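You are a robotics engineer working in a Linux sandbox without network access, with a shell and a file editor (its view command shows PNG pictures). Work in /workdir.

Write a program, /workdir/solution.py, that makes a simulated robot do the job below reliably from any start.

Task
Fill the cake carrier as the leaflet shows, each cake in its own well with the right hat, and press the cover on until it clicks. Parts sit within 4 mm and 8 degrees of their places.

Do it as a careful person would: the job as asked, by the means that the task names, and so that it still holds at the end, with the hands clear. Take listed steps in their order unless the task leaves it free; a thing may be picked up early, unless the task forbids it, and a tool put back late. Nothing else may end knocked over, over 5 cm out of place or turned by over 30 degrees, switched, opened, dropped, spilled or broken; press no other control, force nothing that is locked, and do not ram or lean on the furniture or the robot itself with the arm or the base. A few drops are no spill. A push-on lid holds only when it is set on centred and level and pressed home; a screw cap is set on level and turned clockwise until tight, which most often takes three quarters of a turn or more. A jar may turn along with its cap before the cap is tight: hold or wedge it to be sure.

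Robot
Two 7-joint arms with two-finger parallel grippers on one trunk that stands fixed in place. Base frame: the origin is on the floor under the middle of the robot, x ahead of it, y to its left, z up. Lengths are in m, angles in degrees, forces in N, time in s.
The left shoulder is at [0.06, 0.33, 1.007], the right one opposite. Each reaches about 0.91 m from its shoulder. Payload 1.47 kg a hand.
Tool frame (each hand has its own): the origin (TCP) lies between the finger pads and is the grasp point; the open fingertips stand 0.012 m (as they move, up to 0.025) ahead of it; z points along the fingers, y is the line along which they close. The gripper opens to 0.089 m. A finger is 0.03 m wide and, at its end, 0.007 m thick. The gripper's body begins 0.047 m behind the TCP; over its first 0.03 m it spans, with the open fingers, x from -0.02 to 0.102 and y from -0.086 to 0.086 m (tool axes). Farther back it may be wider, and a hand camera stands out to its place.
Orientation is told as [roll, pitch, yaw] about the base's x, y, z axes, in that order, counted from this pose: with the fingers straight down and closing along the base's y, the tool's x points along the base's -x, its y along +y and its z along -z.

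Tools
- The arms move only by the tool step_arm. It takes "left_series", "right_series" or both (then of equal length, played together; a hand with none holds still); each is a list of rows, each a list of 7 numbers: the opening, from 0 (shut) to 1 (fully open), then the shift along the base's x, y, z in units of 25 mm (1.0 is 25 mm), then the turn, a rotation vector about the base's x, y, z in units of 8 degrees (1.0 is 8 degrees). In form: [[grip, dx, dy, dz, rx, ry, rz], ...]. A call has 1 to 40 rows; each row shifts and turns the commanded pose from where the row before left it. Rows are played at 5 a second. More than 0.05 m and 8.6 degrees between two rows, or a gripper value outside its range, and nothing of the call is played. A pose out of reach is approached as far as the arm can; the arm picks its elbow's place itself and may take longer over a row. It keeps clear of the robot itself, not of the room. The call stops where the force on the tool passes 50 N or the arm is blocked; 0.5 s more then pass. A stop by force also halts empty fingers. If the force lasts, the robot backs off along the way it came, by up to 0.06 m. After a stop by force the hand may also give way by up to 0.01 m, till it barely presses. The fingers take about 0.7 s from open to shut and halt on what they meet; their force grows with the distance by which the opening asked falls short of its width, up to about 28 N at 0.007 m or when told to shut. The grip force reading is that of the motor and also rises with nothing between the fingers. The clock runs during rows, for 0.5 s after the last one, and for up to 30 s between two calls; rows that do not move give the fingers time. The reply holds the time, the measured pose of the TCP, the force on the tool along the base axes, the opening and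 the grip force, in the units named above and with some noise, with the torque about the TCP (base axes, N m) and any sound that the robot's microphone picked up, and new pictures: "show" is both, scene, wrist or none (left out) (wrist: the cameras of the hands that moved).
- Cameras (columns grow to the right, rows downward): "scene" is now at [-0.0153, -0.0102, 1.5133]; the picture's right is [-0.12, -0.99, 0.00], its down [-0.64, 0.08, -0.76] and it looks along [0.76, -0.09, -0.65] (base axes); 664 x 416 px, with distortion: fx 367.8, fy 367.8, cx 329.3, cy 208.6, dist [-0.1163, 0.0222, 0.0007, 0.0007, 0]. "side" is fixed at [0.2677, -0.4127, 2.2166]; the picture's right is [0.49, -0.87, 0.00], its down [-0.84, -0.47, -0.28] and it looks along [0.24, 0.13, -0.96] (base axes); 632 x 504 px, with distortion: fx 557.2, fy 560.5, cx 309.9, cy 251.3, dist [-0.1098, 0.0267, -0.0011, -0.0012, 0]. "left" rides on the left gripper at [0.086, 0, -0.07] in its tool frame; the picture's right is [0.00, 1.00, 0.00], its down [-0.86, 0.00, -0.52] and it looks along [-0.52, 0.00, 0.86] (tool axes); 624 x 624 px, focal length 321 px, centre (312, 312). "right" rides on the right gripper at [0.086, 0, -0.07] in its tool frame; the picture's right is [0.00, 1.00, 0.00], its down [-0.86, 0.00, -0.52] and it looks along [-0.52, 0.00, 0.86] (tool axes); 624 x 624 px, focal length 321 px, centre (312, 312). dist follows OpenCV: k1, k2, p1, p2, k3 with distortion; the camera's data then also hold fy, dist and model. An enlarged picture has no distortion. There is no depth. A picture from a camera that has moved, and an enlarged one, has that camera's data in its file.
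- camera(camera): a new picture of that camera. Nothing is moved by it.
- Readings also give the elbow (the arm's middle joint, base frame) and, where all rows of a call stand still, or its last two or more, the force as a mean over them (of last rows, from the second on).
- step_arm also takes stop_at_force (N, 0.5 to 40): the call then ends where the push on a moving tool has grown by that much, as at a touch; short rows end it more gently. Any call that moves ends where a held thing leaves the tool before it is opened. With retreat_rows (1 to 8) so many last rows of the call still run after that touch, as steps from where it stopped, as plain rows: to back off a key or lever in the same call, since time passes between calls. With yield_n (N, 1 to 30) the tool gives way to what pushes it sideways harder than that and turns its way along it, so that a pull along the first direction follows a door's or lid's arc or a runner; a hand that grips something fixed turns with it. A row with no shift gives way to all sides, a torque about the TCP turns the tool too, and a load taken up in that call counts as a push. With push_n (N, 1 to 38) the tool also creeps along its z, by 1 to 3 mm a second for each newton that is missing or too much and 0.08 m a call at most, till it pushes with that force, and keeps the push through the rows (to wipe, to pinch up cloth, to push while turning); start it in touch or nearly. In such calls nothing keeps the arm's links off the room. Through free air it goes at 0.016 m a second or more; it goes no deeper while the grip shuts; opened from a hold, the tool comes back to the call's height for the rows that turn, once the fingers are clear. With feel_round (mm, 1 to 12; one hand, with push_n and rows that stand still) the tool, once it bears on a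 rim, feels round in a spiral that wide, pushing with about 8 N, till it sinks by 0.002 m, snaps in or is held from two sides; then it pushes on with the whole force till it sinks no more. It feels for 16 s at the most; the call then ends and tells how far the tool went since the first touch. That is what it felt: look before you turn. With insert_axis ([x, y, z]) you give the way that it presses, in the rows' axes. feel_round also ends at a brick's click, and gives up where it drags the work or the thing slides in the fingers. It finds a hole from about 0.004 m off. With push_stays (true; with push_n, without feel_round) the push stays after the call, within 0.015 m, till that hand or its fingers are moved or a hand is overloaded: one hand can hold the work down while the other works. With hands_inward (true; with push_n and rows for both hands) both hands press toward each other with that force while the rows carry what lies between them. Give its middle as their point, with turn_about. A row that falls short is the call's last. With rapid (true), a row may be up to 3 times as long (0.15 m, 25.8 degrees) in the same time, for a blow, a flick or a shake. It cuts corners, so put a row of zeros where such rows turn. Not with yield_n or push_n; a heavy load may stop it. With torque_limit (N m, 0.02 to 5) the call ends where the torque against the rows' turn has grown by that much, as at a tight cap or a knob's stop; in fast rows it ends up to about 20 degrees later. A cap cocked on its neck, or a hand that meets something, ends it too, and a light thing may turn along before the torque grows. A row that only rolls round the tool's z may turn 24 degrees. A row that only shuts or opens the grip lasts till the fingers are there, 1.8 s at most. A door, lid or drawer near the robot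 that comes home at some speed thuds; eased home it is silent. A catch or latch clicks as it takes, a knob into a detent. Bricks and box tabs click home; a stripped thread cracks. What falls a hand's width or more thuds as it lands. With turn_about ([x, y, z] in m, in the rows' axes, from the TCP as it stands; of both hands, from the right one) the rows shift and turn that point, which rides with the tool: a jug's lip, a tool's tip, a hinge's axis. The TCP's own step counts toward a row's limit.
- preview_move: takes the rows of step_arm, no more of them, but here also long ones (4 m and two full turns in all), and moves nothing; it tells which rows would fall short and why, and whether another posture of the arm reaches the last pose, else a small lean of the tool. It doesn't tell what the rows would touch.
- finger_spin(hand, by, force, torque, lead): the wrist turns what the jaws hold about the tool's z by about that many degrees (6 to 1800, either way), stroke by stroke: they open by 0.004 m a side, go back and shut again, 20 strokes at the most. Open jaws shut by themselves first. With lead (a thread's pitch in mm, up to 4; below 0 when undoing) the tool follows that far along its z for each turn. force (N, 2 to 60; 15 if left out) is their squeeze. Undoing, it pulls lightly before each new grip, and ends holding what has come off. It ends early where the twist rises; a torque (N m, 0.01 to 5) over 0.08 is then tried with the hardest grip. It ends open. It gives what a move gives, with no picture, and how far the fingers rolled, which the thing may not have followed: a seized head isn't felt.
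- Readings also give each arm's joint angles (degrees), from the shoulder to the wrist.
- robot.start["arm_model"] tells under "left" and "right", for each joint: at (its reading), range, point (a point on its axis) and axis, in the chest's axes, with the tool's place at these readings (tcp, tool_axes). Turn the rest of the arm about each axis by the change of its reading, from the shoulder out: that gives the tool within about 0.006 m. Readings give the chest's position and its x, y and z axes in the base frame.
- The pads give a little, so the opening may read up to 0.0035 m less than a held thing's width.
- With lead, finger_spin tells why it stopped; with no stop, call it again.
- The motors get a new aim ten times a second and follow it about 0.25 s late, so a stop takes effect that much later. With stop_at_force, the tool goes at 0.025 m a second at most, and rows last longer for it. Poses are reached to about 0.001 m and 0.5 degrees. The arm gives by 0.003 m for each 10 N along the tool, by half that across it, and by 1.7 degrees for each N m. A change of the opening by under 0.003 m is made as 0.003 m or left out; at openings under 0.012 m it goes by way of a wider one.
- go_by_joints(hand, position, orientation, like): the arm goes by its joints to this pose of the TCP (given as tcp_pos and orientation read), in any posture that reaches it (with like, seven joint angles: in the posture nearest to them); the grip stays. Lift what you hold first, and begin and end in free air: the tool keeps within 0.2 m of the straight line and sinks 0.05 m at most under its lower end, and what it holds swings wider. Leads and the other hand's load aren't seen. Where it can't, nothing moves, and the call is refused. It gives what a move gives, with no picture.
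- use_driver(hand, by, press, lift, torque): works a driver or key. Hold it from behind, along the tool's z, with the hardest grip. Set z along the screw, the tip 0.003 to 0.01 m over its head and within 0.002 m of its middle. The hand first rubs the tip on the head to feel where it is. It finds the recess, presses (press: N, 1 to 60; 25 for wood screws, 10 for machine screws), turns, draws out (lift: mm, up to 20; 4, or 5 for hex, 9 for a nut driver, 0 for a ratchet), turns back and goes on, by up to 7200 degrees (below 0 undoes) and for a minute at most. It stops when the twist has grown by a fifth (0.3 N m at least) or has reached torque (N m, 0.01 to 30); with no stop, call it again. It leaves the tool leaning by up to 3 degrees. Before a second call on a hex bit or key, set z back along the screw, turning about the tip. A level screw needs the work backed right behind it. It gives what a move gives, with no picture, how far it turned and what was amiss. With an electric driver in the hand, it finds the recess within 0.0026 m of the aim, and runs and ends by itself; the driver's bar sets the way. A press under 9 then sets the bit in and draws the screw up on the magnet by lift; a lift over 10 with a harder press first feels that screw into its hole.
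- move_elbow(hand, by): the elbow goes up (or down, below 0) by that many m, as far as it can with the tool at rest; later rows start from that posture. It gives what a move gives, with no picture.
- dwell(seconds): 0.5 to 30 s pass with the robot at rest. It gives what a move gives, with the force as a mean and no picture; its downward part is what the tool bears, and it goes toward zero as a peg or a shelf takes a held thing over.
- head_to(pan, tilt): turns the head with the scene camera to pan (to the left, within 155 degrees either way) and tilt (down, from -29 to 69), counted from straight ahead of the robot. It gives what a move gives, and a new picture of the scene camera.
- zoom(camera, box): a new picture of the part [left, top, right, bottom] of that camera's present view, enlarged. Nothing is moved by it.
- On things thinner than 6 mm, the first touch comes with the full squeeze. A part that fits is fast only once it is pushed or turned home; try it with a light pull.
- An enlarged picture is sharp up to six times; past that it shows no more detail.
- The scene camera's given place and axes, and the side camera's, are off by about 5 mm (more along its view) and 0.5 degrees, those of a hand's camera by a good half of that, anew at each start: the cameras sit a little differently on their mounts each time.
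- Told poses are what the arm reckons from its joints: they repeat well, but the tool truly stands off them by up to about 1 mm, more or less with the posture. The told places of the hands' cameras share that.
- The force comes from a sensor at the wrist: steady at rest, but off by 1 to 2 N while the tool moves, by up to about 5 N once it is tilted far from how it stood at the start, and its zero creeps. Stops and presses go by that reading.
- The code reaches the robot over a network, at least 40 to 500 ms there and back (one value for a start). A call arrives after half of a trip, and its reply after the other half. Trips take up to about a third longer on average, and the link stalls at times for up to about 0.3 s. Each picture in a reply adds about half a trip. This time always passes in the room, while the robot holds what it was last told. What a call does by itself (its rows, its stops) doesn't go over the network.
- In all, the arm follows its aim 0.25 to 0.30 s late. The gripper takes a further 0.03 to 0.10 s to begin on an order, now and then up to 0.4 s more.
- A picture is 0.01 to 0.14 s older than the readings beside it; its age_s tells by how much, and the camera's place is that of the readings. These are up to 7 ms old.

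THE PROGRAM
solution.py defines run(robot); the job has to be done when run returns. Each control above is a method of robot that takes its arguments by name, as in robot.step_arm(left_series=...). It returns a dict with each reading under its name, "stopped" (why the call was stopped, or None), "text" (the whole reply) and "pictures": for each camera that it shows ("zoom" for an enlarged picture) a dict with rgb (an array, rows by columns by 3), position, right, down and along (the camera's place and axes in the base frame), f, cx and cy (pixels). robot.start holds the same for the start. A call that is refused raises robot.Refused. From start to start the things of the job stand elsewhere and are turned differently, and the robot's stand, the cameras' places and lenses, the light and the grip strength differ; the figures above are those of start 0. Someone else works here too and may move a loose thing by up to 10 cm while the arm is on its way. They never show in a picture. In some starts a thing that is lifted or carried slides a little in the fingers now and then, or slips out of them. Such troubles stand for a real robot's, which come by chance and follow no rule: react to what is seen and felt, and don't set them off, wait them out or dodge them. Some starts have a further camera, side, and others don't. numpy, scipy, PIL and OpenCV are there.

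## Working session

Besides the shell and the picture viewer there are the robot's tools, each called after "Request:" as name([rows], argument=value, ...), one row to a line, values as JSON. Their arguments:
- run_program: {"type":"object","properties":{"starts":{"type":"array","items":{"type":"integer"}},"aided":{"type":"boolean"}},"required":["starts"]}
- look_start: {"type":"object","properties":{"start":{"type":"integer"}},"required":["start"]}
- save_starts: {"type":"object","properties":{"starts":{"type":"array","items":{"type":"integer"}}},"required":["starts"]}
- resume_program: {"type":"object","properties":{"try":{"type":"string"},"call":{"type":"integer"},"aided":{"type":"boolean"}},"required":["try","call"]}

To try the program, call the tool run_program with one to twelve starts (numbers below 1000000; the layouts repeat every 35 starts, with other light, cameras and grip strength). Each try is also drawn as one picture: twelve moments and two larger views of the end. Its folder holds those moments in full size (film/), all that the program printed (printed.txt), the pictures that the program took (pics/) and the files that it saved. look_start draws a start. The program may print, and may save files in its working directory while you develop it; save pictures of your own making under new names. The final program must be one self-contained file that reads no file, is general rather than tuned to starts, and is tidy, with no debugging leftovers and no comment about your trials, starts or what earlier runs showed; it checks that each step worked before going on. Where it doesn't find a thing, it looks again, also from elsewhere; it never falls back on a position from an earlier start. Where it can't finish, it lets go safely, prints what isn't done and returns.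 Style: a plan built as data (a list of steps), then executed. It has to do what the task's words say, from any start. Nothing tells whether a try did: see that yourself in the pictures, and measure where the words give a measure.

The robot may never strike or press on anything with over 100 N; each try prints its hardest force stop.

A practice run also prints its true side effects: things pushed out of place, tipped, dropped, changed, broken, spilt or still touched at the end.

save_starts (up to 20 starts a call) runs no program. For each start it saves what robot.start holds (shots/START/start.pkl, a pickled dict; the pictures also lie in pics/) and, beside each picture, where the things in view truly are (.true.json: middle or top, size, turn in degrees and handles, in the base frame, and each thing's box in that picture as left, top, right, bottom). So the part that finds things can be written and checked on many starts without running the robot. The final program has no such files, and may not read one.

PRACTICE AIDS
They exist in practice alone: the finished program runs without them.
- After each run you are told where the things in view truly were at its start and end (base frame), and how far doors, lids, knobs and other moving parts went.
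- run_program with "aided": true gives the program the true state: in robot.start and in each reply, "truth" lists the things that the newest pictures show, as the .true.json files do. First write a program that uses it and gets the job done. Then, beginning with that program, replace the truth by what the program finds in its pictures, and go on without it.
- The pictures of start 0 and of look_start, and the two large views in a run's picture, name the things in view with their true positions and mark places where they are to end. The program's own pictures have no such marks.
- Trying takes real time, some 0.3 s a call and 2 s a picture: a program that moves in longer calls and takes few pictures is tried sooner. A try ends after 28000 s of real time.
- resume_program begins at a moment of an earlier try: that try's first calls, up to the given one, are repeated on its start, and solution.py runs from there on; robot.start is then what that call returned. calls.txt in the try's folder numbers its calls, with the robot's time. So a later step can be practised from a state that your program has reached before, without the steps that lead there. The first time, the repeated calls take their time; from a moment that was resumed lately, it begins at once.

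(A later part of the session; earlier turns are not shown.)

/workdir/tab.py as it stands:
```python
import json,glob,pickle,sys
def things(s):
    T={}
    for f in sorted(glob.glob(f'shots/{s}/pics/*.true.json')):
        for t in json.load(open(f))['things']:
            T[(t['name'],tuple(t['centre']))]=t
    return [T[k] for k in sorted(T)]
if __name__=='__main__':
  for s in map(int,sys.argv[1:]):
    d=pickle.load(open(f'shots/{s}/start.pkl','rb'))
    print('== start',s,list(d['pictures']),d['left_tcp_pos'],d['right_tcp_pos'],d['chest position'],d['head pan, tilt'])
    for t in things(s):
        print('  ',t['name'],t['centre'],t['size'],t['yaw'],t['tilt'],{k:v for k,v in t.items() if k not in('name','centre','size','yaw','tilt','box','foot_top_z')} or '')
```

View /workdir/pics/scene_0.png

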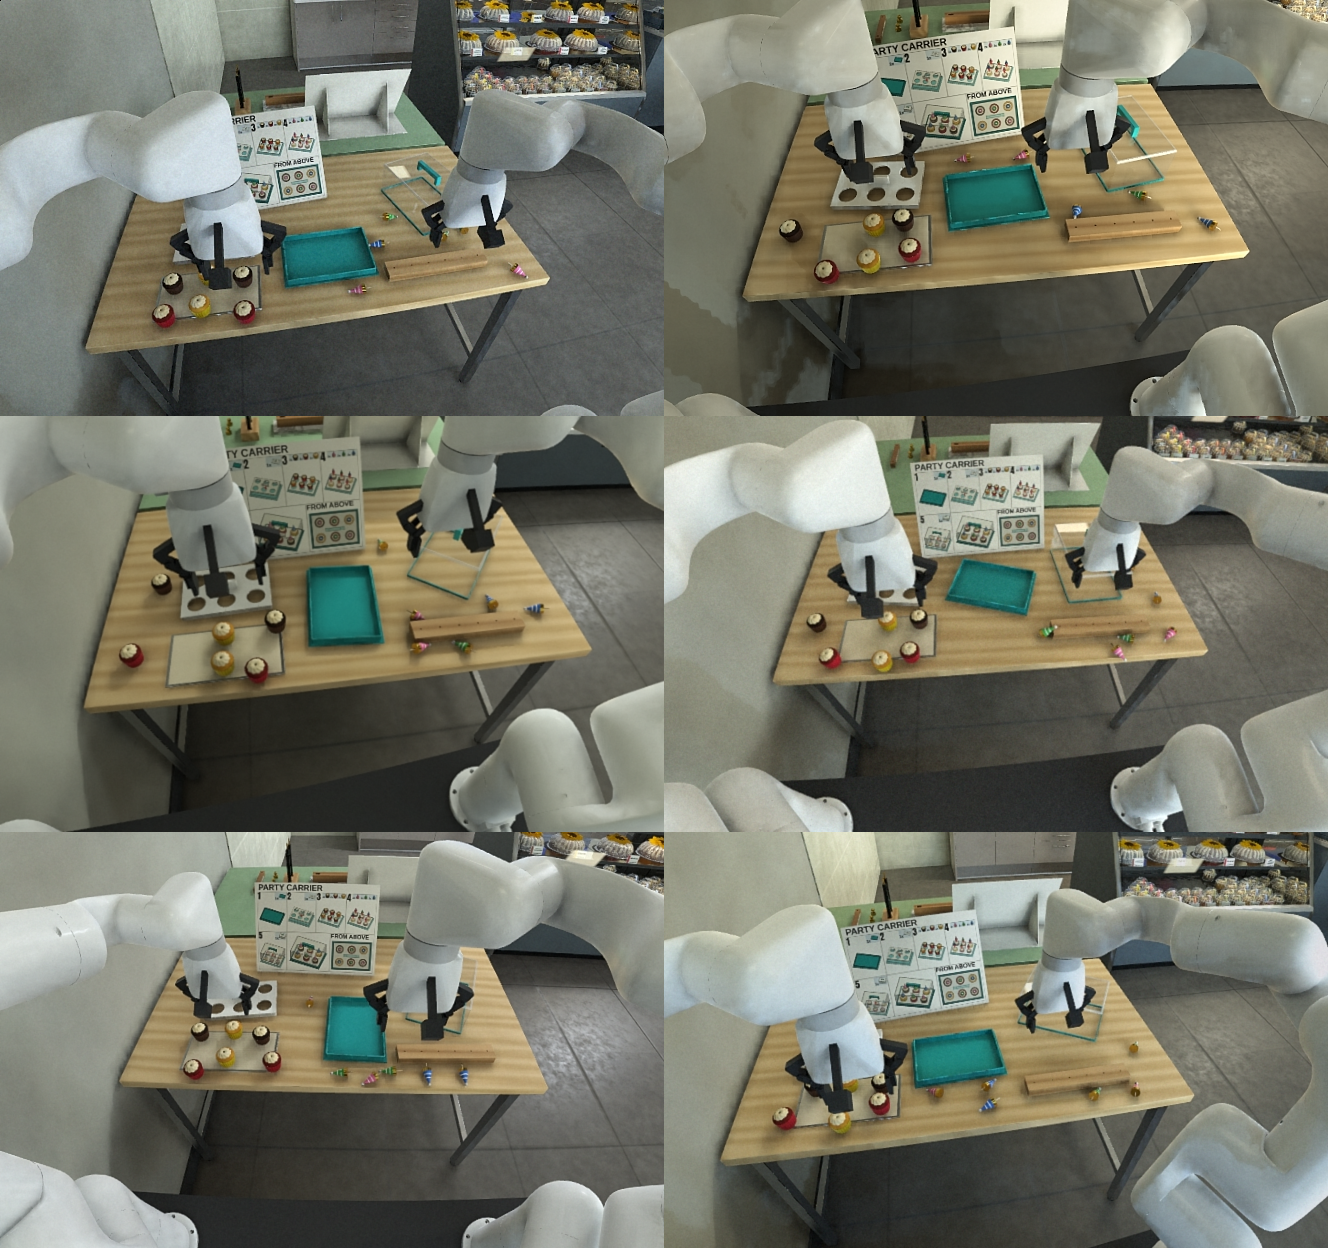

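View /workdir/pics/scene_6.png

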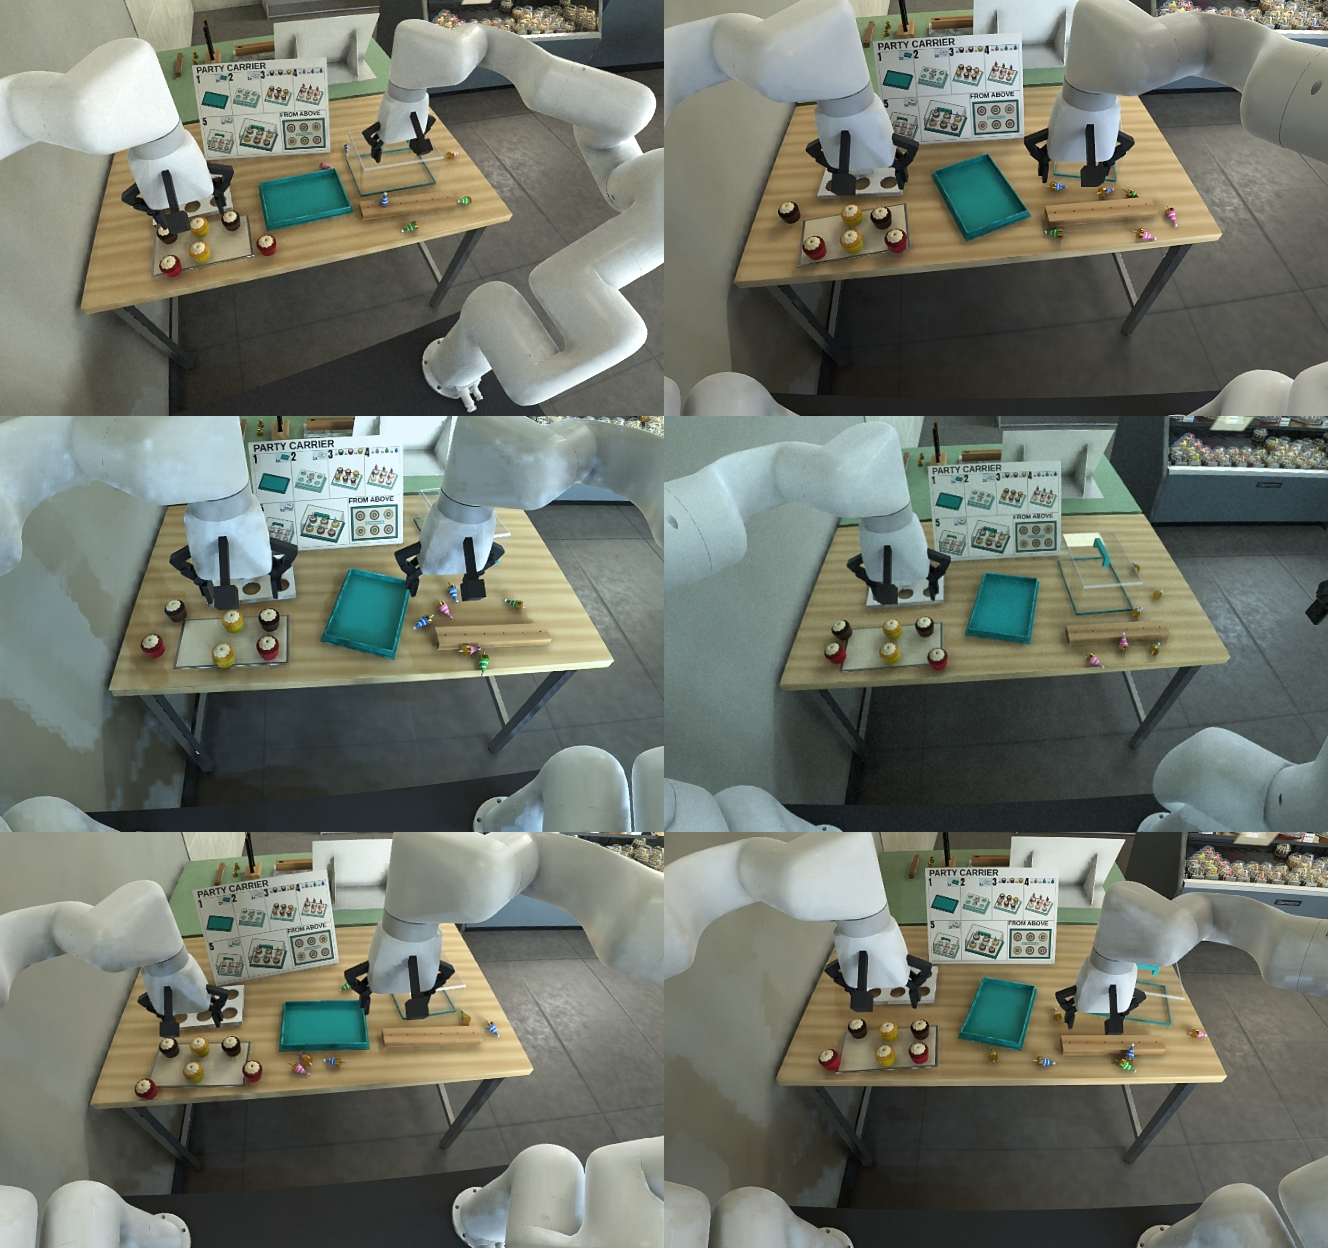

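View /workdir/pics/scene_12.png

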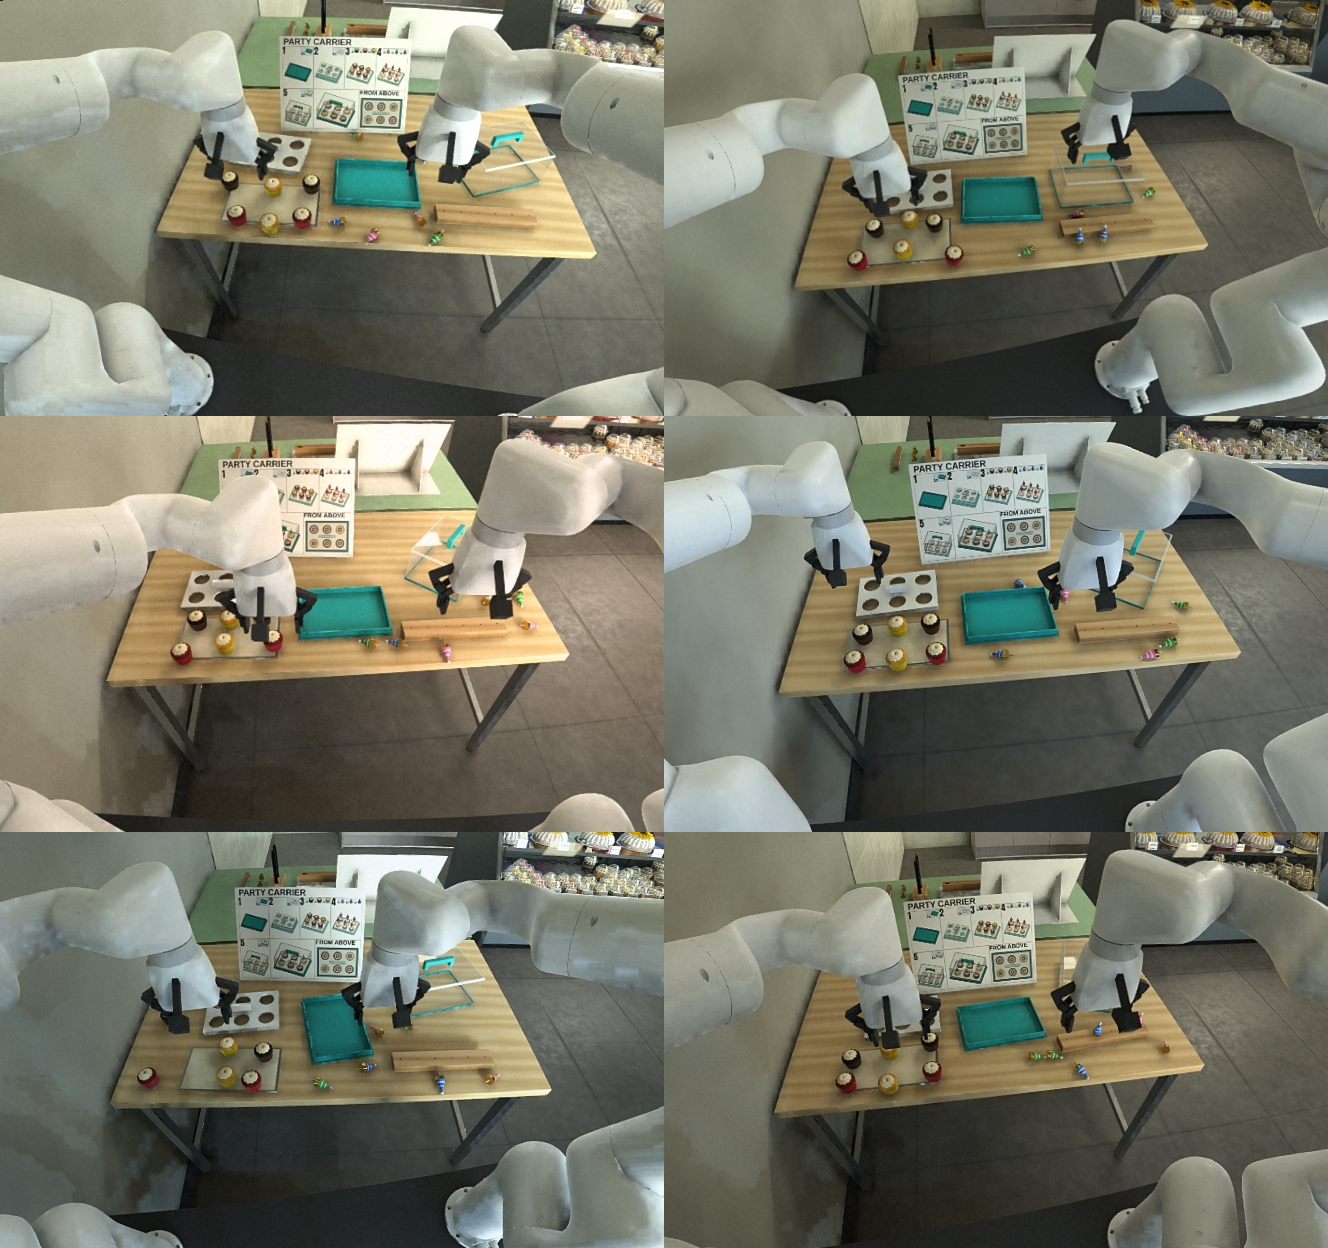

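```bash
cd /workdir; python3 tab.py 8 9 10 11 12 13 14 15 16 17 18 19 | grep -v "bite cake.* 0 $" | cut -c1-130 | sed 's/\[0.025, 0.025, 0.064\]//; s/\[0.051, 0.051, 0.046\]//'; cat > solution.py <<'E'
import numpy as np
def rows_to(r,hand,p,n=20,g=1.0):
    d=(np.array(p)-np.array(r[hand+'_tcp_pos']))/0.025/n
    return [[g,*d,0,0,0]]*n
def run(robot):
    r=robot.start
    r=robot.step_arm(left_series=rows_to(r,'left',[0.35,0.42,1.1]),right_series=rows_to(r,'right',[0.35,-0.5,1.1]),show='scene')
    print(r['text'])
    print(r.keys())
    for t in r['truth']: print(t)
    r=robot.head_to(pan=0,tilt=40)
    print(r['text'])
    for box in ([240,100,400,220],[240,100,320,160],[320,100,400,160],[240,155,320,215],[320,155,400,215]):
        r=robot.zoom(camera='scene',box=box)
        print(r['text'], {k:v for k,v in r['pictures']['zoom'].items() if k!='rgb'}, r['pictures']['zoom']['rgb'].shape)
E
```

```text
== start 8 ['scene', 'right', 'left', 'side'] [0.3815, 0.0889, 1.0778] [0.4034, -0.227, 1.0348] [-0.0001, -0.0001, 1.007] [-5.2, 5
   blue hat pick [0.545, -0.288, 0.75]  28.0 103 
   blue hat pick [0.634, -0.391, 0.751]  94.0 104 
   chocolate bite cake [0.63, 0.323, 0.765]  -6.0 6 
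   clear carrier cover [0.852, -0.465, 0.811] [0.246, 0.174, 0.142] 7.0 0 
   green hat pick [0.413, -0.398, 0.75]  117.0 104 
   green hat pick [0.58, -0.546, 0.751]  -55.0 104 
   pick block [0.484, -0.445, 0.752] [0.28, 0.05, 0.024] -93.0 0 
   pink hat pick [0.452, -0.377, 0.75]  -136.0 103 
   pink hat pick [0.581, -0.352, 0.751]  112.0 104 
   teal carrier base [0.599, -0.162, 0.751] [0.252, 0.18, 0.022] 157.0 0 
   white six well insert [0.735, 0.137, 0.761] [0.228, 0.156, 0.042] -87.0 0 
== start 9 ['scene', 'right', 'left', 'side'] [0.4402, 0.1425, 1.0633] [0.34, -0.6164, 1.0832] [0.0002, 0.0, 1.007] [-1.8, 48.8]
   blue hat pick [0.661, -0.436, 0.75]  -177.0 103 
   blue hat pick [0.859, -0.49, 0.751]  -96.0 104 
   chocolate bite cake [0.613, 0.4, 0.766]  127.0 9 
   clear carrier cover [0.791, -0.335, 0.811] [0.246, 0.174, 0.142] -176.0 0 
   green hat pick [0.525, -0.445, 0.751]  -135.0 104 
   green hat pick [0.732, -0.526, 0.751]  -168.0 104 
   pink hat pick [0.496, -0.27, 0.75]  99.0 103 
   pink hat pick [0.538, -0.359, 0.759]  -97.0 60 
   red velvet bite cake [0.534, 0.399, 0.766]  142.0 8 
   small baking sheet [0.568, 0.255, 0.742] [0.27, 0.145, 0.004] -87.0 0 
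   teal carrier base [0.703, -0.053, 0.751] [0.252, 0.18, 0.022] 168.0 0 
   white six well insert [0.797, 0.245, 0.761] [0.228, 0.156, 0.042] -86.0 0 
== start 10 ['scene', 'right', 'left', 'side'] [0.434, 0.2277, 0.9937] [0.3621, -0.1488, 1.0842] [0.0001, -0.0, 1.0068] [-5.0, 52.
   blue hat pick [0.474, -0.06, 0.75]  -61.0 103 
   blue hat pick [0.55, -0.535, 0.75]  74.0 103 
   clear carrier cover [0.743, -0.351, 0.811] [0.246, 0.174, 0.142] -174.0 0 
   green hat pick [0.6, -0.467, 0.75]  -98.0 103 
   green hat pick [0.762, -0.129, 0.751]  24.0 104 
   pink hat pick [0.459, 0.033, 0.751]  155.0 104 
   pink hat pick [0.49, 0.015, 0.751]  160.0 104 
   red velvet bite cake [0.419, 0.427, 0.765]  -68.0 6 
   red velvet bite cake [0.453, 0.152, 0.765]  15.0 6 
   small baking sheet [0.502, 0.305, 0.742] [0.27, 0.145, 0.004] -93.0 0 
   teal carrier base [0.609, -0.043, 0.751] [0.252, 0.18, 0.022] -93.0 0 
   white six well insert [0.709, 0.313, 0.761] [0.228, 0.156, 0.042] 92.0 0 
== start 11 ['scene', 'right', 'left', 'side'] [0.4243, 0.1847, 1.0784] [0.4659, -0.2013, 0.9759] [-0.0, -0.0, 1.007] [-0.1, 50.1]
   blue hat pick [0.527, -0.131, 0.751]  -176.0 104 
   blue hat pick [0.539, -0.359, 0.76]  -105.0 52 
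   clear carrier cover [0.769, -0.419, 0.811] [0.246, 0.174, 0.142] -102.0 0 
   green hat pick [0.513, -0.344, 0.75]  154.0 103 
   green hat pick [0.552, 0.002, 0.75]  -122.0 103 
   pick block [0.58, -0.323, 0.752] [0.28, 0.05, 0.024] -90.0 0 
   pink hat pick [0.62, -0.586, 0.75]  179.0 103 
   pink hat pick [0.697, -0.185, 0.751]  -83.0 104 
   red velvet bite cake [0.527, 0.429, 0.765]  -164.0 7 
   teal carrier base [0.715, -0.021, 0.751] [0.252, 0.18, 0.022] -15.0 0 
   white six well insert [0.83, 0.293, 0.761] [0.228, 0.156, 0.042] -89.0 0 
== start 12 ['scene', 'right', 'left', 'side'] [0.4493, 0.2884, 0.9834] [0.4932, -0.1088, 1.0085] [0.0, 0.0, 1.0069] [10.6, 51.0]
   blue hat pick [0.524, 0.085, 0.751]  -2.0 104 
   blue hat pick [0.829, -0.128, 0.75]  119.0 103 
   clear carrier cover [0.822, -0.358, 0.811] [0.246, 0.174, 0.142] 116.0 0 
   green hat pick [0.519, -0.173, 0.75]  -169.0 103 
   green hat pick [0.885, 0.083, 0.75]  -69.0 103 
   lemon bite cake [0.475, 0.261, 0.765]  -5.0 7 
   pink hat pick [0.496, -0.008, 0.75]  63.0 104 
   pink hat pick [0.571, -0.129, 0.751]  -101.0 104 
   small baking sheet [0.559, 0.282, 0.742] [0.27, 0.145, 0.004] -83.0 0 
   teal carrier base [0.689, 0.001, 0.751] [0.252, 0.18, 0.022] -83.0 0 
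   white six well insert [0.762, 0.345, 0.761] [0.228, 0.156, 0.042] -91.0 0 
== start 13 ['scene', 'right', 'left', 'side'] [0.4493, 0.1108, 0.9865] [0.4609, -0.3461, 1.0324] [0.0, 0.0, 1.007] [-11.5, 50.8]
   blue hat pick [0.402, -0.426, 0.76]  -100.0 54 
   blue hat pick [0.408, -0.355, 0.759]  -108.0 54 
   clear carrier cover [0.612, -0.477, 0.811] [0.246, 0.174, 0.142] -96.0 0 
   green hat pick [0.406, -0.203, 0.75]  11.0 103 
   green hat pick [0.536, -0.655, 0.751]  15.0 104 
   pink hat pick [0.502, -0.387, 0.751]  -7.0 104 
   pink hat pick [0.659, -0.638, 0.751]  -100.0 104 
   red velvet bite cake [0.424, 0.002, 0.766]  105.0 10 
   small baking sheet [0.511, 0.135, 0.742] [0.27, 0.145, 0.004] -95.0 0 
   teal carrier base [0.61, -0.169, 0.751] [0.252, 0.18, 0.022] -99.0 0 
   white six well insert [0.699, 0.091, 0.761] [0.228, 0.156, 0.042] -93.0 0 
== start 14 ['scene', 'right', 'left', 'side'] [0.4514, 0.1028, 0.9777] [0.443, -0.2522, 1.0364] [0.0002, 0.0001, 1.0069] [-0.6, 4
   blue hat pick [0.584, -0.178, 0.751]  -33.0 104 
   blue hat pick [0.742, -0.463, 0.75]  -171.0 103 
   clear carrier cover [0.89, -0.378, 0.811] [0.246, 0.174, 0.142] -37.0 0 
   green hat pick [0.585, -0.107, 0.75]  -30.0 103 
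   green hat pick [0.752, -0.566, 0.75]  49.0 103 
   pink hat pick [0.556, -0.303, 0.75]  -129.0 103 
   pink hat pick [0.643, -0.556, 0.75]  -170.0 103 
   small baking sheet [0.614, 0.26, 0.742] [0.27, 0.145, 0.004] -89.0 0 
   teal carrier base [0.7, -0.044, 0.751] [0.252, 0.18, 0.022] -86.0 0 
   white six well insert [0.794, 0.303, 0.761] [0.228, 0.156, 0.042] -88.0 0 
== start 15 ['scene', 'right', 'left', 'side'] [0.5845, 0.2089, 0.9835] [0.4352, -0.2285, 1.0139] [0.0, 0.0, 1.007] [-7.6, 49.2]
   blue hat pick [0.515, -0.096, 0.75]  -18.0 103 
   blue hat pick [0.755, -0.185, 0.757]  105.0 68 
   clear carrier cover [0.774, -0.529, 0.811] [0.246, 0.174, 0.142] -37.0 0 
   green hat pick [0.493, -0.542, 0.751]  2.0 104 
   green hat pick [0.618, -0.641, 0.751]  -49.0 104 
   pink hat pick [0.464, -0.477, 0.75]  6.0 103 
   pink hat pick [0.705, -0.311, 0.751]  81.0 104 
   small baking sheet [0.588, 0.165, 0.742] [0.27, 0.145, 0.004] -91.0 0 
   teal carrier base [0.652, -0.135, 0.751] [0.252, 0.18, 0.022] -91.0 0 
   white six well insert [0.772, 0.172, 0.761] [0.228, 0.156, 0.042] -88.0 0 
== start 16 ['scene', 'right', 'left', 'side'] [0.4302, 0.1703, 1.0396] [0.4248, -0.1834, 1.0015] [0.0, -0.0001, 1.0071] [-7.6, 51
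   blue hat pick [0.389, -0.367, 0.75]  -57.0 103 
   blue hat pick [0.466, -0.182, 0.75]  155.0 103 
   clear carrier cover [0.735, -0.456, 0.811] [0.246, 0.174, 0.142] 98.0 0 
   green hat pick [0.431, -0.054, 0.75]  150.0 103 
   green hat pick [0.595, -0.334, 0.75]  -33.0 103 
   pink hat pick [0.379, -0.513, 0.751]  -160.0 104 
   pink hat pick [0.586, -0.24, 0.75]  -61.0 103 
   small baking sheet [0.518, 0.185, 0.742] [0.27, 0.145, 0.004] -99.0 0 
   teal carrier base [0.629, -0.12, 0.751] [0.252, 0.18, 0.022] 2.0 0 
   white six well insert [0.726, 0.159, 0.761] [0.228, 0.156, 0.042] -92.0 0 
== start 17 ['scene', 'right', 'left', 'side'] [0.4569, 0.0741, 1.0146] [0.3723, -0.2747, 1.0717] [-0.0001, -0.0001, 1.007] [-11.0
   blue hat pick [0.49, -0.36, 0.751]  112.0 104 
   blue hat pick [0.599, -0.446, 0.78]  1.0 0 
   clear carrier cover [0.843, -0.502, 0.811] [0.246, 0.174, 0.142] 161.0 0 
   green hat pick [0.555, -0.298, 0.751]  152.0 104 
   green hat pick [0.561, -0.248, 0.75]  38.0 103 
   lemon bite cake [0.53, 0.155, 0.766]  68.0 11 
   pink hat pick [0.521, -0.638, 0.751]  -125.0 104 
   pink hat pick [0.615, -0.588, 0.78]  163.0 0 
   small baking sheet [0.607, 0.155, 0.742] [0.27, 0.145, 0.004] -93.0 0 
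   teal carrier base [0.717, -0.179, 0.751] [0.252, 0.18, 0.022] 92.0 0 
   white six well insert [0.796, 0.117, 0.761] [0.228, 0.156, 0.042] -91.0 0 
== start 18 ['scene', 'right', 'left', 'side'] [0.4874, 0.3527, 1.0606] [0.458, -0.0689, 1.0224] [0.0, 0.0001, 1.007] [7.9, 54.9]
   blue hat pick [0.408, -0.147, 0.751]  86.0 104 
   blue hat pick [0.518, -0.452, 0.75]  -173.0 103 
   clear carrier cover [0.649, -0.239, 0.811] [0.246, 0.174, 0.142] -9.0 0 
   green hat pick [0.339, -0.421, 0.758]  -10.0 63 
   green hat pick [0.495, -0.254, 0.752]  -63.0 91 
   pink hat pick [0.312, 0.059, 0.751]  60.0 104 
   pink hat pick [0.497, -0.219, 0.75]  -128.0 103 
   red velvet bite cake [0.308, 0.195, 0.765]  -113.0 7 
   small baking sheet [0.363, 0.348, 0.742] [0.27, 0.145, 0.004] -87.0 0 
   teal carrier base [0.529, 0.039, 0.751] [0.252, 0.18, 0.022] -84.0 0 
   white six well insert [0.553, 0.309, 0.761] [0.228, 0.156, 0.042] 87.0 0 
== start 19 ['scene', 'right', 'left', 'side'] [0.449, 0.1121, 1.0049] [0.4277, -0.2772, 1.0122] [-0.0, -0.0003, 1.007] [-6.1, 42.
   blue hat pick [0.497, -0.396, 0.75]  84.0 103 
   blue hat pick [0.511, -0.089, 0.75]  38.0 103 
   clear carrier cover [0.712, -0.423, 0.811] [0.246, 0.174, 0.142] -81.0 0 
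   green hat pick [0.521, -0.025, 0.751]  -40.0 104 
   green hat pick [0.869, -0.161, 0.751]  -77.0 104 
   pink hat pick [0.521, -0.305, 0.758]  115.0 63 
   pink hat pick [0.571, -0.594, 0.75]  -103.0 103 
   small baking sheet [0.574, 0.241, 0.742] [0.27, 0.145, 0.004] -83.0 0 
   teal carrier base [0.688, -0.081, 0.751] [0.252, 0.18, 0.022] -87.0 0 
   white six well insert [0.789, 0.203, 0.761] [0.228, 0.156, 0.042] -89.0 0 
```

Request:
run_program(starts=[4], aided=true)

```text
start 4: the program ran to its end; ended at 7 s after 7 calls; force stops 0; side effects: none; picture: runs/003_start4/film.png
truly, at the start (base frame, m): teal carrier base middle [0.659, -0.071, 0.751], turned 177.0 degrees; white six well insert middle [0.774, 0.298, 0.761], turned -84.0 degrees; lemon bite cake middle [0.628, 0.291, 0.767], turned -17.0 degrees; blue hat pick middle [0.486, -0.261, 0.75], turned 105.0 degrees; red velvet bite cake middle [0.483, 0.375, 0.766], turned -114.0 degrees; green hat pick middle [0.497, -0.16, 0.75], turned -2.0 degrees; chocolate bite cake middle [0.618, 0.392, 0.767], turned 1.0 degrees; pink hat pick middle [0.765, 0.072, 0.75], turned -90.0 degrees; chocolate bite cake middle [0.607, 0.205, 0.767], turned -90.0 degrees; pink hat pick middle [0.472, -0.107, 0.75], turned -11.0 degrees; red velvet bite cake middle [0.513, 0.162, 0.767], turned -154.0 degrees; green hat pick middle [0.49, -0.028, 0.751], turned 1.0 degrees; lemon bite cake middle [0.526, 0.294, 0.767], turned -90.0 degrees; blue hat pick middle [0.486, -0.362, 0.75], turned 134.0 degrees; clear carrier cover middle [0.784, -0.353, 0.811], turned 160.0 degrees; small baking sheet middle [0.567, 0.293, 0.742], turned -90.0 degrees
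truly, at the end (base frame, m): teal carrier base middle [0.659, -0.071, 0.751], turned 177.0 degrees; white six well insert middle [0.774, 0.298, 0.761], turned -84.0 degrees; lemon bite cake middle [0.628, 0.291, 0.767], turned -17.0 degrees; blue hat pick middle [0.486, -0.261, 0.75], turned 105.0 degrees; red velvet bite cake middle [0.483, 0.375, 0.766], turned -114.0 degrees; green hat pick middle [0.497, -0.16, 0.75], turned -2.0 degrees; chocolate bite cake middle [0.618, 0.392, 0.767], turned 1.0 degrees; pink hat pick middle [0.765, 0.072, 0.75], turned -90.0 degrees; chocolate bite cake middle [0.607, 0.205, 0.767], turned -90.0 degrees; pink hat pick middle [0.472, -0.107, 0.75], turned -11.0 degrees; red velvet bite cake middle [0.513, 0.162, 0.767], turned -154.0 degrees; green hat pick middle [0.49, -0.028, 0.751], turned 1.0 degrees; lemon bite cake middle [0.526, 0.294, 0.767], turned -90.0 degrees; blue hat pick middle [0.486, -0.362, 0.75], turned 134.0 degrees; clear carrier cover middle [0.784, -0.353, 0.811], turned 160.0 degrees; small baking sheet middle [0.567, 0.293, 0.742], turned -90.0 degrees
, 0.174, 0.142], 'yaw': 160.0, 'tilt': 0, 'foot_top_z': [0.74, 0.882]}
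{'name': 'small baking sheet', 'centre': [0.567, 0.293, 0.742], 'size': [0.27, 0.145, 0.004], 'yaw': -90.0, 'tilt': 0, 'foot_top_z': [0.74, 0.744]}
time_s: 6.0
left_tcp_pos: [0.3507, 0.4198, 1.1002]
left_orientation: [0.0, 0.0, 0.0]
left_contact_force: [0.2, 0.0, 0.0]
left_ft_torque: [0.01, 0.03, 0.0]
left_width: 0.0887
left_finger_force: 0.1
left_joint angles: [47.0, -49.1, -37.9, 123.0, -28.0, 98.3, -164.3]
left_elbow: [-0.049, 0.4939, 1.2301]
right_tcp_pos: [0.349, -0.4992, 1.0998]
right_orientation: [0.0, 0.0, 0.0]
right_contact_force: [0.3, 0.3, 0.3]
right_ft_torque: [-0.04, 0.05, 0.0]
right_width: 0.0887
right_finger_force: 0.2
right_joint angles: [57.1, -59.6, -46.1, 116.9, -40.7, 107.7, -165.4]
right_elbow: [-0.0361, -0.5472, 1.1869]
chest position: [-0.0, -0.0, 1.007]
chest axes: [[1.0, 0.0, 0.0], [0.0, 1.0, 0.0], [0.0, 0.0, 1.0]]
head pan, tilt: [0.1, 40.1]
3.39 times; it has an f, cx and cy of its own {'position': array([-1.4400e-02,  1.0000e-04,  1.5139e+00]), 'right': array([ 0.0014, -1.    ,  0.    ]), 'down': array([-0.6443, -0.0009, -0.7648]), 'along': array([ 0.7648,  0.0011, -0.6443]), 'f': 1127.7, 'cx': 364.8, 'cy': 376.1, 'age_s': 0.039} (415, 664, 3)
6.66 times; it has an f, cx and cy of its own {'position': array([-1.4400e-02,  1.0000e-04,  1.5139e+00]), 'right': array([ 0.0014, -1.    ,  0.    ]), 'down': array([-0.6443, -0.0009, -0.7648]), 'along': array([ 0.7648,  0.0011, -0.6443]), 'f': 2217.6, 'cx': 667.4, 'cy': 739.7, 'age_s': 0.023} (415, 664, 3)
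6.71 times; it has an f, cx and cy of its own {'position': array([-1.4400e-02,  1.0000e-04,  1.5139e+00]), 'right': array([ 0.0014, -1.    ,  0.    ]), 'down': array([-0.6443, -0.0009, -0.7648]), 'along': array([ 0.7648,  0.0011, -0.6443]), 'f': 2234.6, 'cx': 122.2, 'cy': 742.2, 'age_s': 0.043} (415, 664, 3)
6.84 times; it has an f, cx and cy of its own {'position': array([-1.4400e-02,  1.0000e-04,  1.5139e+00]), 'right': array([ 0.0014, -1.    ,  0.    ]), 'down': array([-0.6443, -0.0009, -0.7648]), 'along': array([ 0.7648,  0.0011, -0.6443]), 'f': 2276.4, 'cx': 672.8, 'cy': 370.8, 'age_s': 0.05} (415, 664, 3)
6.86 times; it has an f, cx and cy of its own {'position': array([-1.4400e-02,  1.0000e-04,  1.5139e+00]), 'right': array([ 0.0014, -1.    ,  0.    ]), 'down': array([-0.6443, -0.0009, -0.7648]), 'along': array([ 0.7648,  0.0011, -0.6443]), 'f': 2283.6, 'cx': 119.5, 'cy': 370.8, 'age_s': 0.047} (415, 664, 3)
```

```bash
cd /workdir; ls runs/003_start4 runs/003_start4/*/; head -c 2500 runs/003_start4/printed.txt; cat runs/003_start4/calls.txt
```

```text
runs/003_start4:
calls.txt
film
film.png
pics
printed.txt
solution.py

runs/003_start4/film/:
00_0s.png
01_0s.png
02_5s.png
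03_5s.png
04_5s.png
05_5s.png
06_6s.png
07_6s.png
08_6s.png
09_6s.png
10_7s.png
11_7s.png

runs/003_start4/pics/:
000_left.json
000_left.png
000_right.json
000_right.png
000_scene.json
000_scene.png
000_side.json
000_side.png
001_scene.json
001_scene.png
002_scene.json
002_scene.png
003_zoom.json
003_zoom.png
004_zoom.json
004_zoom.png
005_zoom.json
005_zoom.png
006_zoom.json
006_zoom.png
007_zoom.json
007_zoom.png
time_s: 4.7
left_tcp_pos: [0.3506, 0.4198, 1.1003]
left_orientation: [-0.1, 0.0, 0.0]
left_contact_force: [0.2, 0.1, -0.3]
left_ft_torque: [0.01, 0.03, 0.0]
left_width: 0.0887
left_finger_force: 0.1
left_joint angles: [47.1, -49.3, -37.9, 123.1, -28.0, 98.3, -164.3]
left_elbow: [-0.0489, 0.4952, 1.2301]
right_tcp_pos: [0.3491, -0.4994, 1.0998]
right_orientation: [0.1, 0.0, 0.0]
right_contact_force: [0.3, 0.2, 0.3]
right_ft_torque: [-0.02, 0.05, 0.0]
right_width: 0.0887
right_finger_force: 0.0
right_joint angles: [57.1, -59.7, -46.2, 116.8, -40.7, 107.7, -165.4]
right_elbow: [-0.0361, -0.5481, 1.1861]
left joints allow a turn about the tool's z of: [60.0, -360.0]
right joints allow a turn about the tool's z of: [360.0, -40.0]
chest position: [0.0001, -0.0, 1.007]
chest axes: [[1.0, 0.0, -0.0001], [0.0, 1.0, 0.0], [0.0001, 0.0, 1.0]]
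head pan, tilt: [0.7, 50.1]
dict_keys(['stopped', 'text', 'time_s', 'left_tcp_pos', 'left_orientation', 'left_contact_force', 'left_ft_torque', 'left_width', 'left_finger_force', 'left_joint angles', 'left_elbow', 'right_tcp_pos', 'right_orientation', 'right_contact_force', 'right_ft_torque', 'right_width', 'right_finger_force', 'right_joint angles', 'right_elbow', "left joints allow a turn about the tool's z of", "right joints allow a turn about the tool's z of", 'chest position', 'chest axes', 'head pan, tilt', 'truth', 'pictures'])
{'name': 'teal carrier base', 'centre': [0.659, -0.071, 0.751], 'size': [0.252, 0.18, 0.022], 'yaw': 177.0, 'tilt': 0, 'foot_top_z': [0.74, 0.762]}
{'name': 'white six well insert', 'centre': [0.774, 0.298, 0.761], 'size': [0.228, 0.156, 0.042], 'yaw': -84.0, 'tilt': 0, 'foot_top_z': [0.74, 0.782]}
{'name': 'lemon bite cake', 'centre': [0.628, 0.291, 0.767], 'size': [0.051, 0.051, 0.046], 'yaw': -17.0, 'tilt': 0, 'foot_top_z': [0.744, 0.79]}
{'name': 'blue hat pick', 'centre': [0.486, -0.261, 0.75], 'size': [0.025, 0.025, 0.064], 'yaw': 105.0, 'tilt': 103, 'foot_top_z': [0.726, 0.775]}
{'name': 'red velvet bite cake', 'centre': [0.483, 0.375, 0.766], 'size': [0.051, 0.051, 0.046], 'yaw': -114.0, 'tilt': 8, 'foot_top_z': [0.738, 0.793]}
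{'name': 'green hat pick', 'centre': [0.497, -0.16, 0.75], 'size': [0.025, 0.025, 0.064], 'yaw': -2.0, 'tilt': 103, 'foot_top_z': [0.728, 0.772]}
{'name': 'chocolate bite cake', 'centre': [0.618, 0.392, 0.767], 'size': [0.051, 0.051, 0.046], 'yaw': 1.0, 'tilt': 0, 'foot_top_z': [0.744, 0.79]}
{'name': 'pink hat pick', 'centre': [0.765, 0.072, 0.75], 'size': [0.025, 01 4.7 s step_arm
2 6.0 s head_to
3 6.3 s zoom
4 6.5 s zoom
5 6.7 s zoom
6 7.0 s zoom
7 7.2 s zoom
```

View /workdir/runs/003_start4/pics/003_zoom.png

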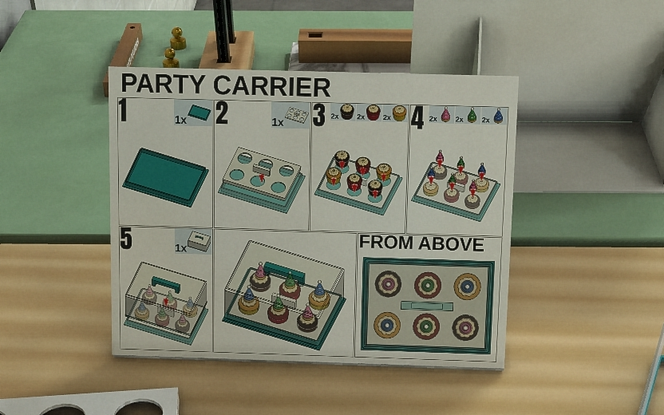

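View /workdir/runs/003_start4/film.png

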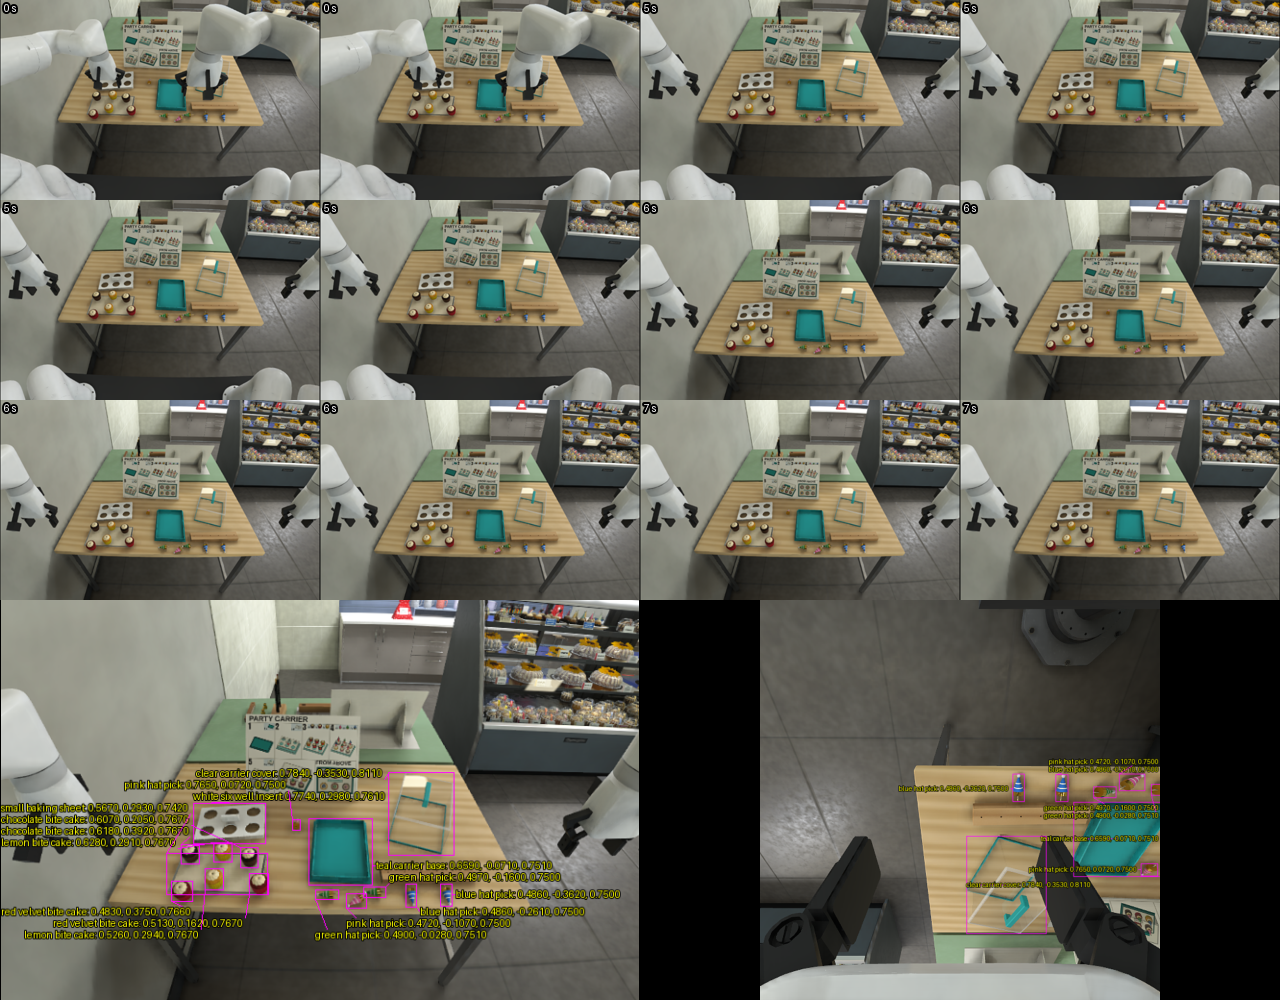

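```bash
cd /workdir; cat > mont.py <<'E'
import sys
from PIL import Image, ImageDraw
def mont(files,out,cols=2,scale=1.0,label=True):
    ims=[Image.open(f).convert('RGB') for f in files]
    if scale!=1: ims=[i.resize((int(i.width*scale),int(i.height*scale)),Image.LANCZOS) for i in ims]
    W=max(i.width for i in ims);H=max(i.height for i in ims)
    rows=(len(ims)+cols-1)//cols
    m=Image.new('RGB',(W*cols,H*rows))
    for j,i in enumerate(ims):
        if label: ImageDraw.Draw(i).text((3,3),files[j].split('/')[-1],fill=(255,255,0))
        m.paste(i,((j%cols)*W,(j//cols)*H))
    m.save(out)
if __name__=='__main__':
    mont(sys.argv[4:],sys.argv[1],int(sys.argv[2]),float(sys.argv[3]))
E
python3 mont.py pics/m.png 2 1 runs/003_start4/pics/00[4-7]_zoom.png
```

```text
(no output)
```

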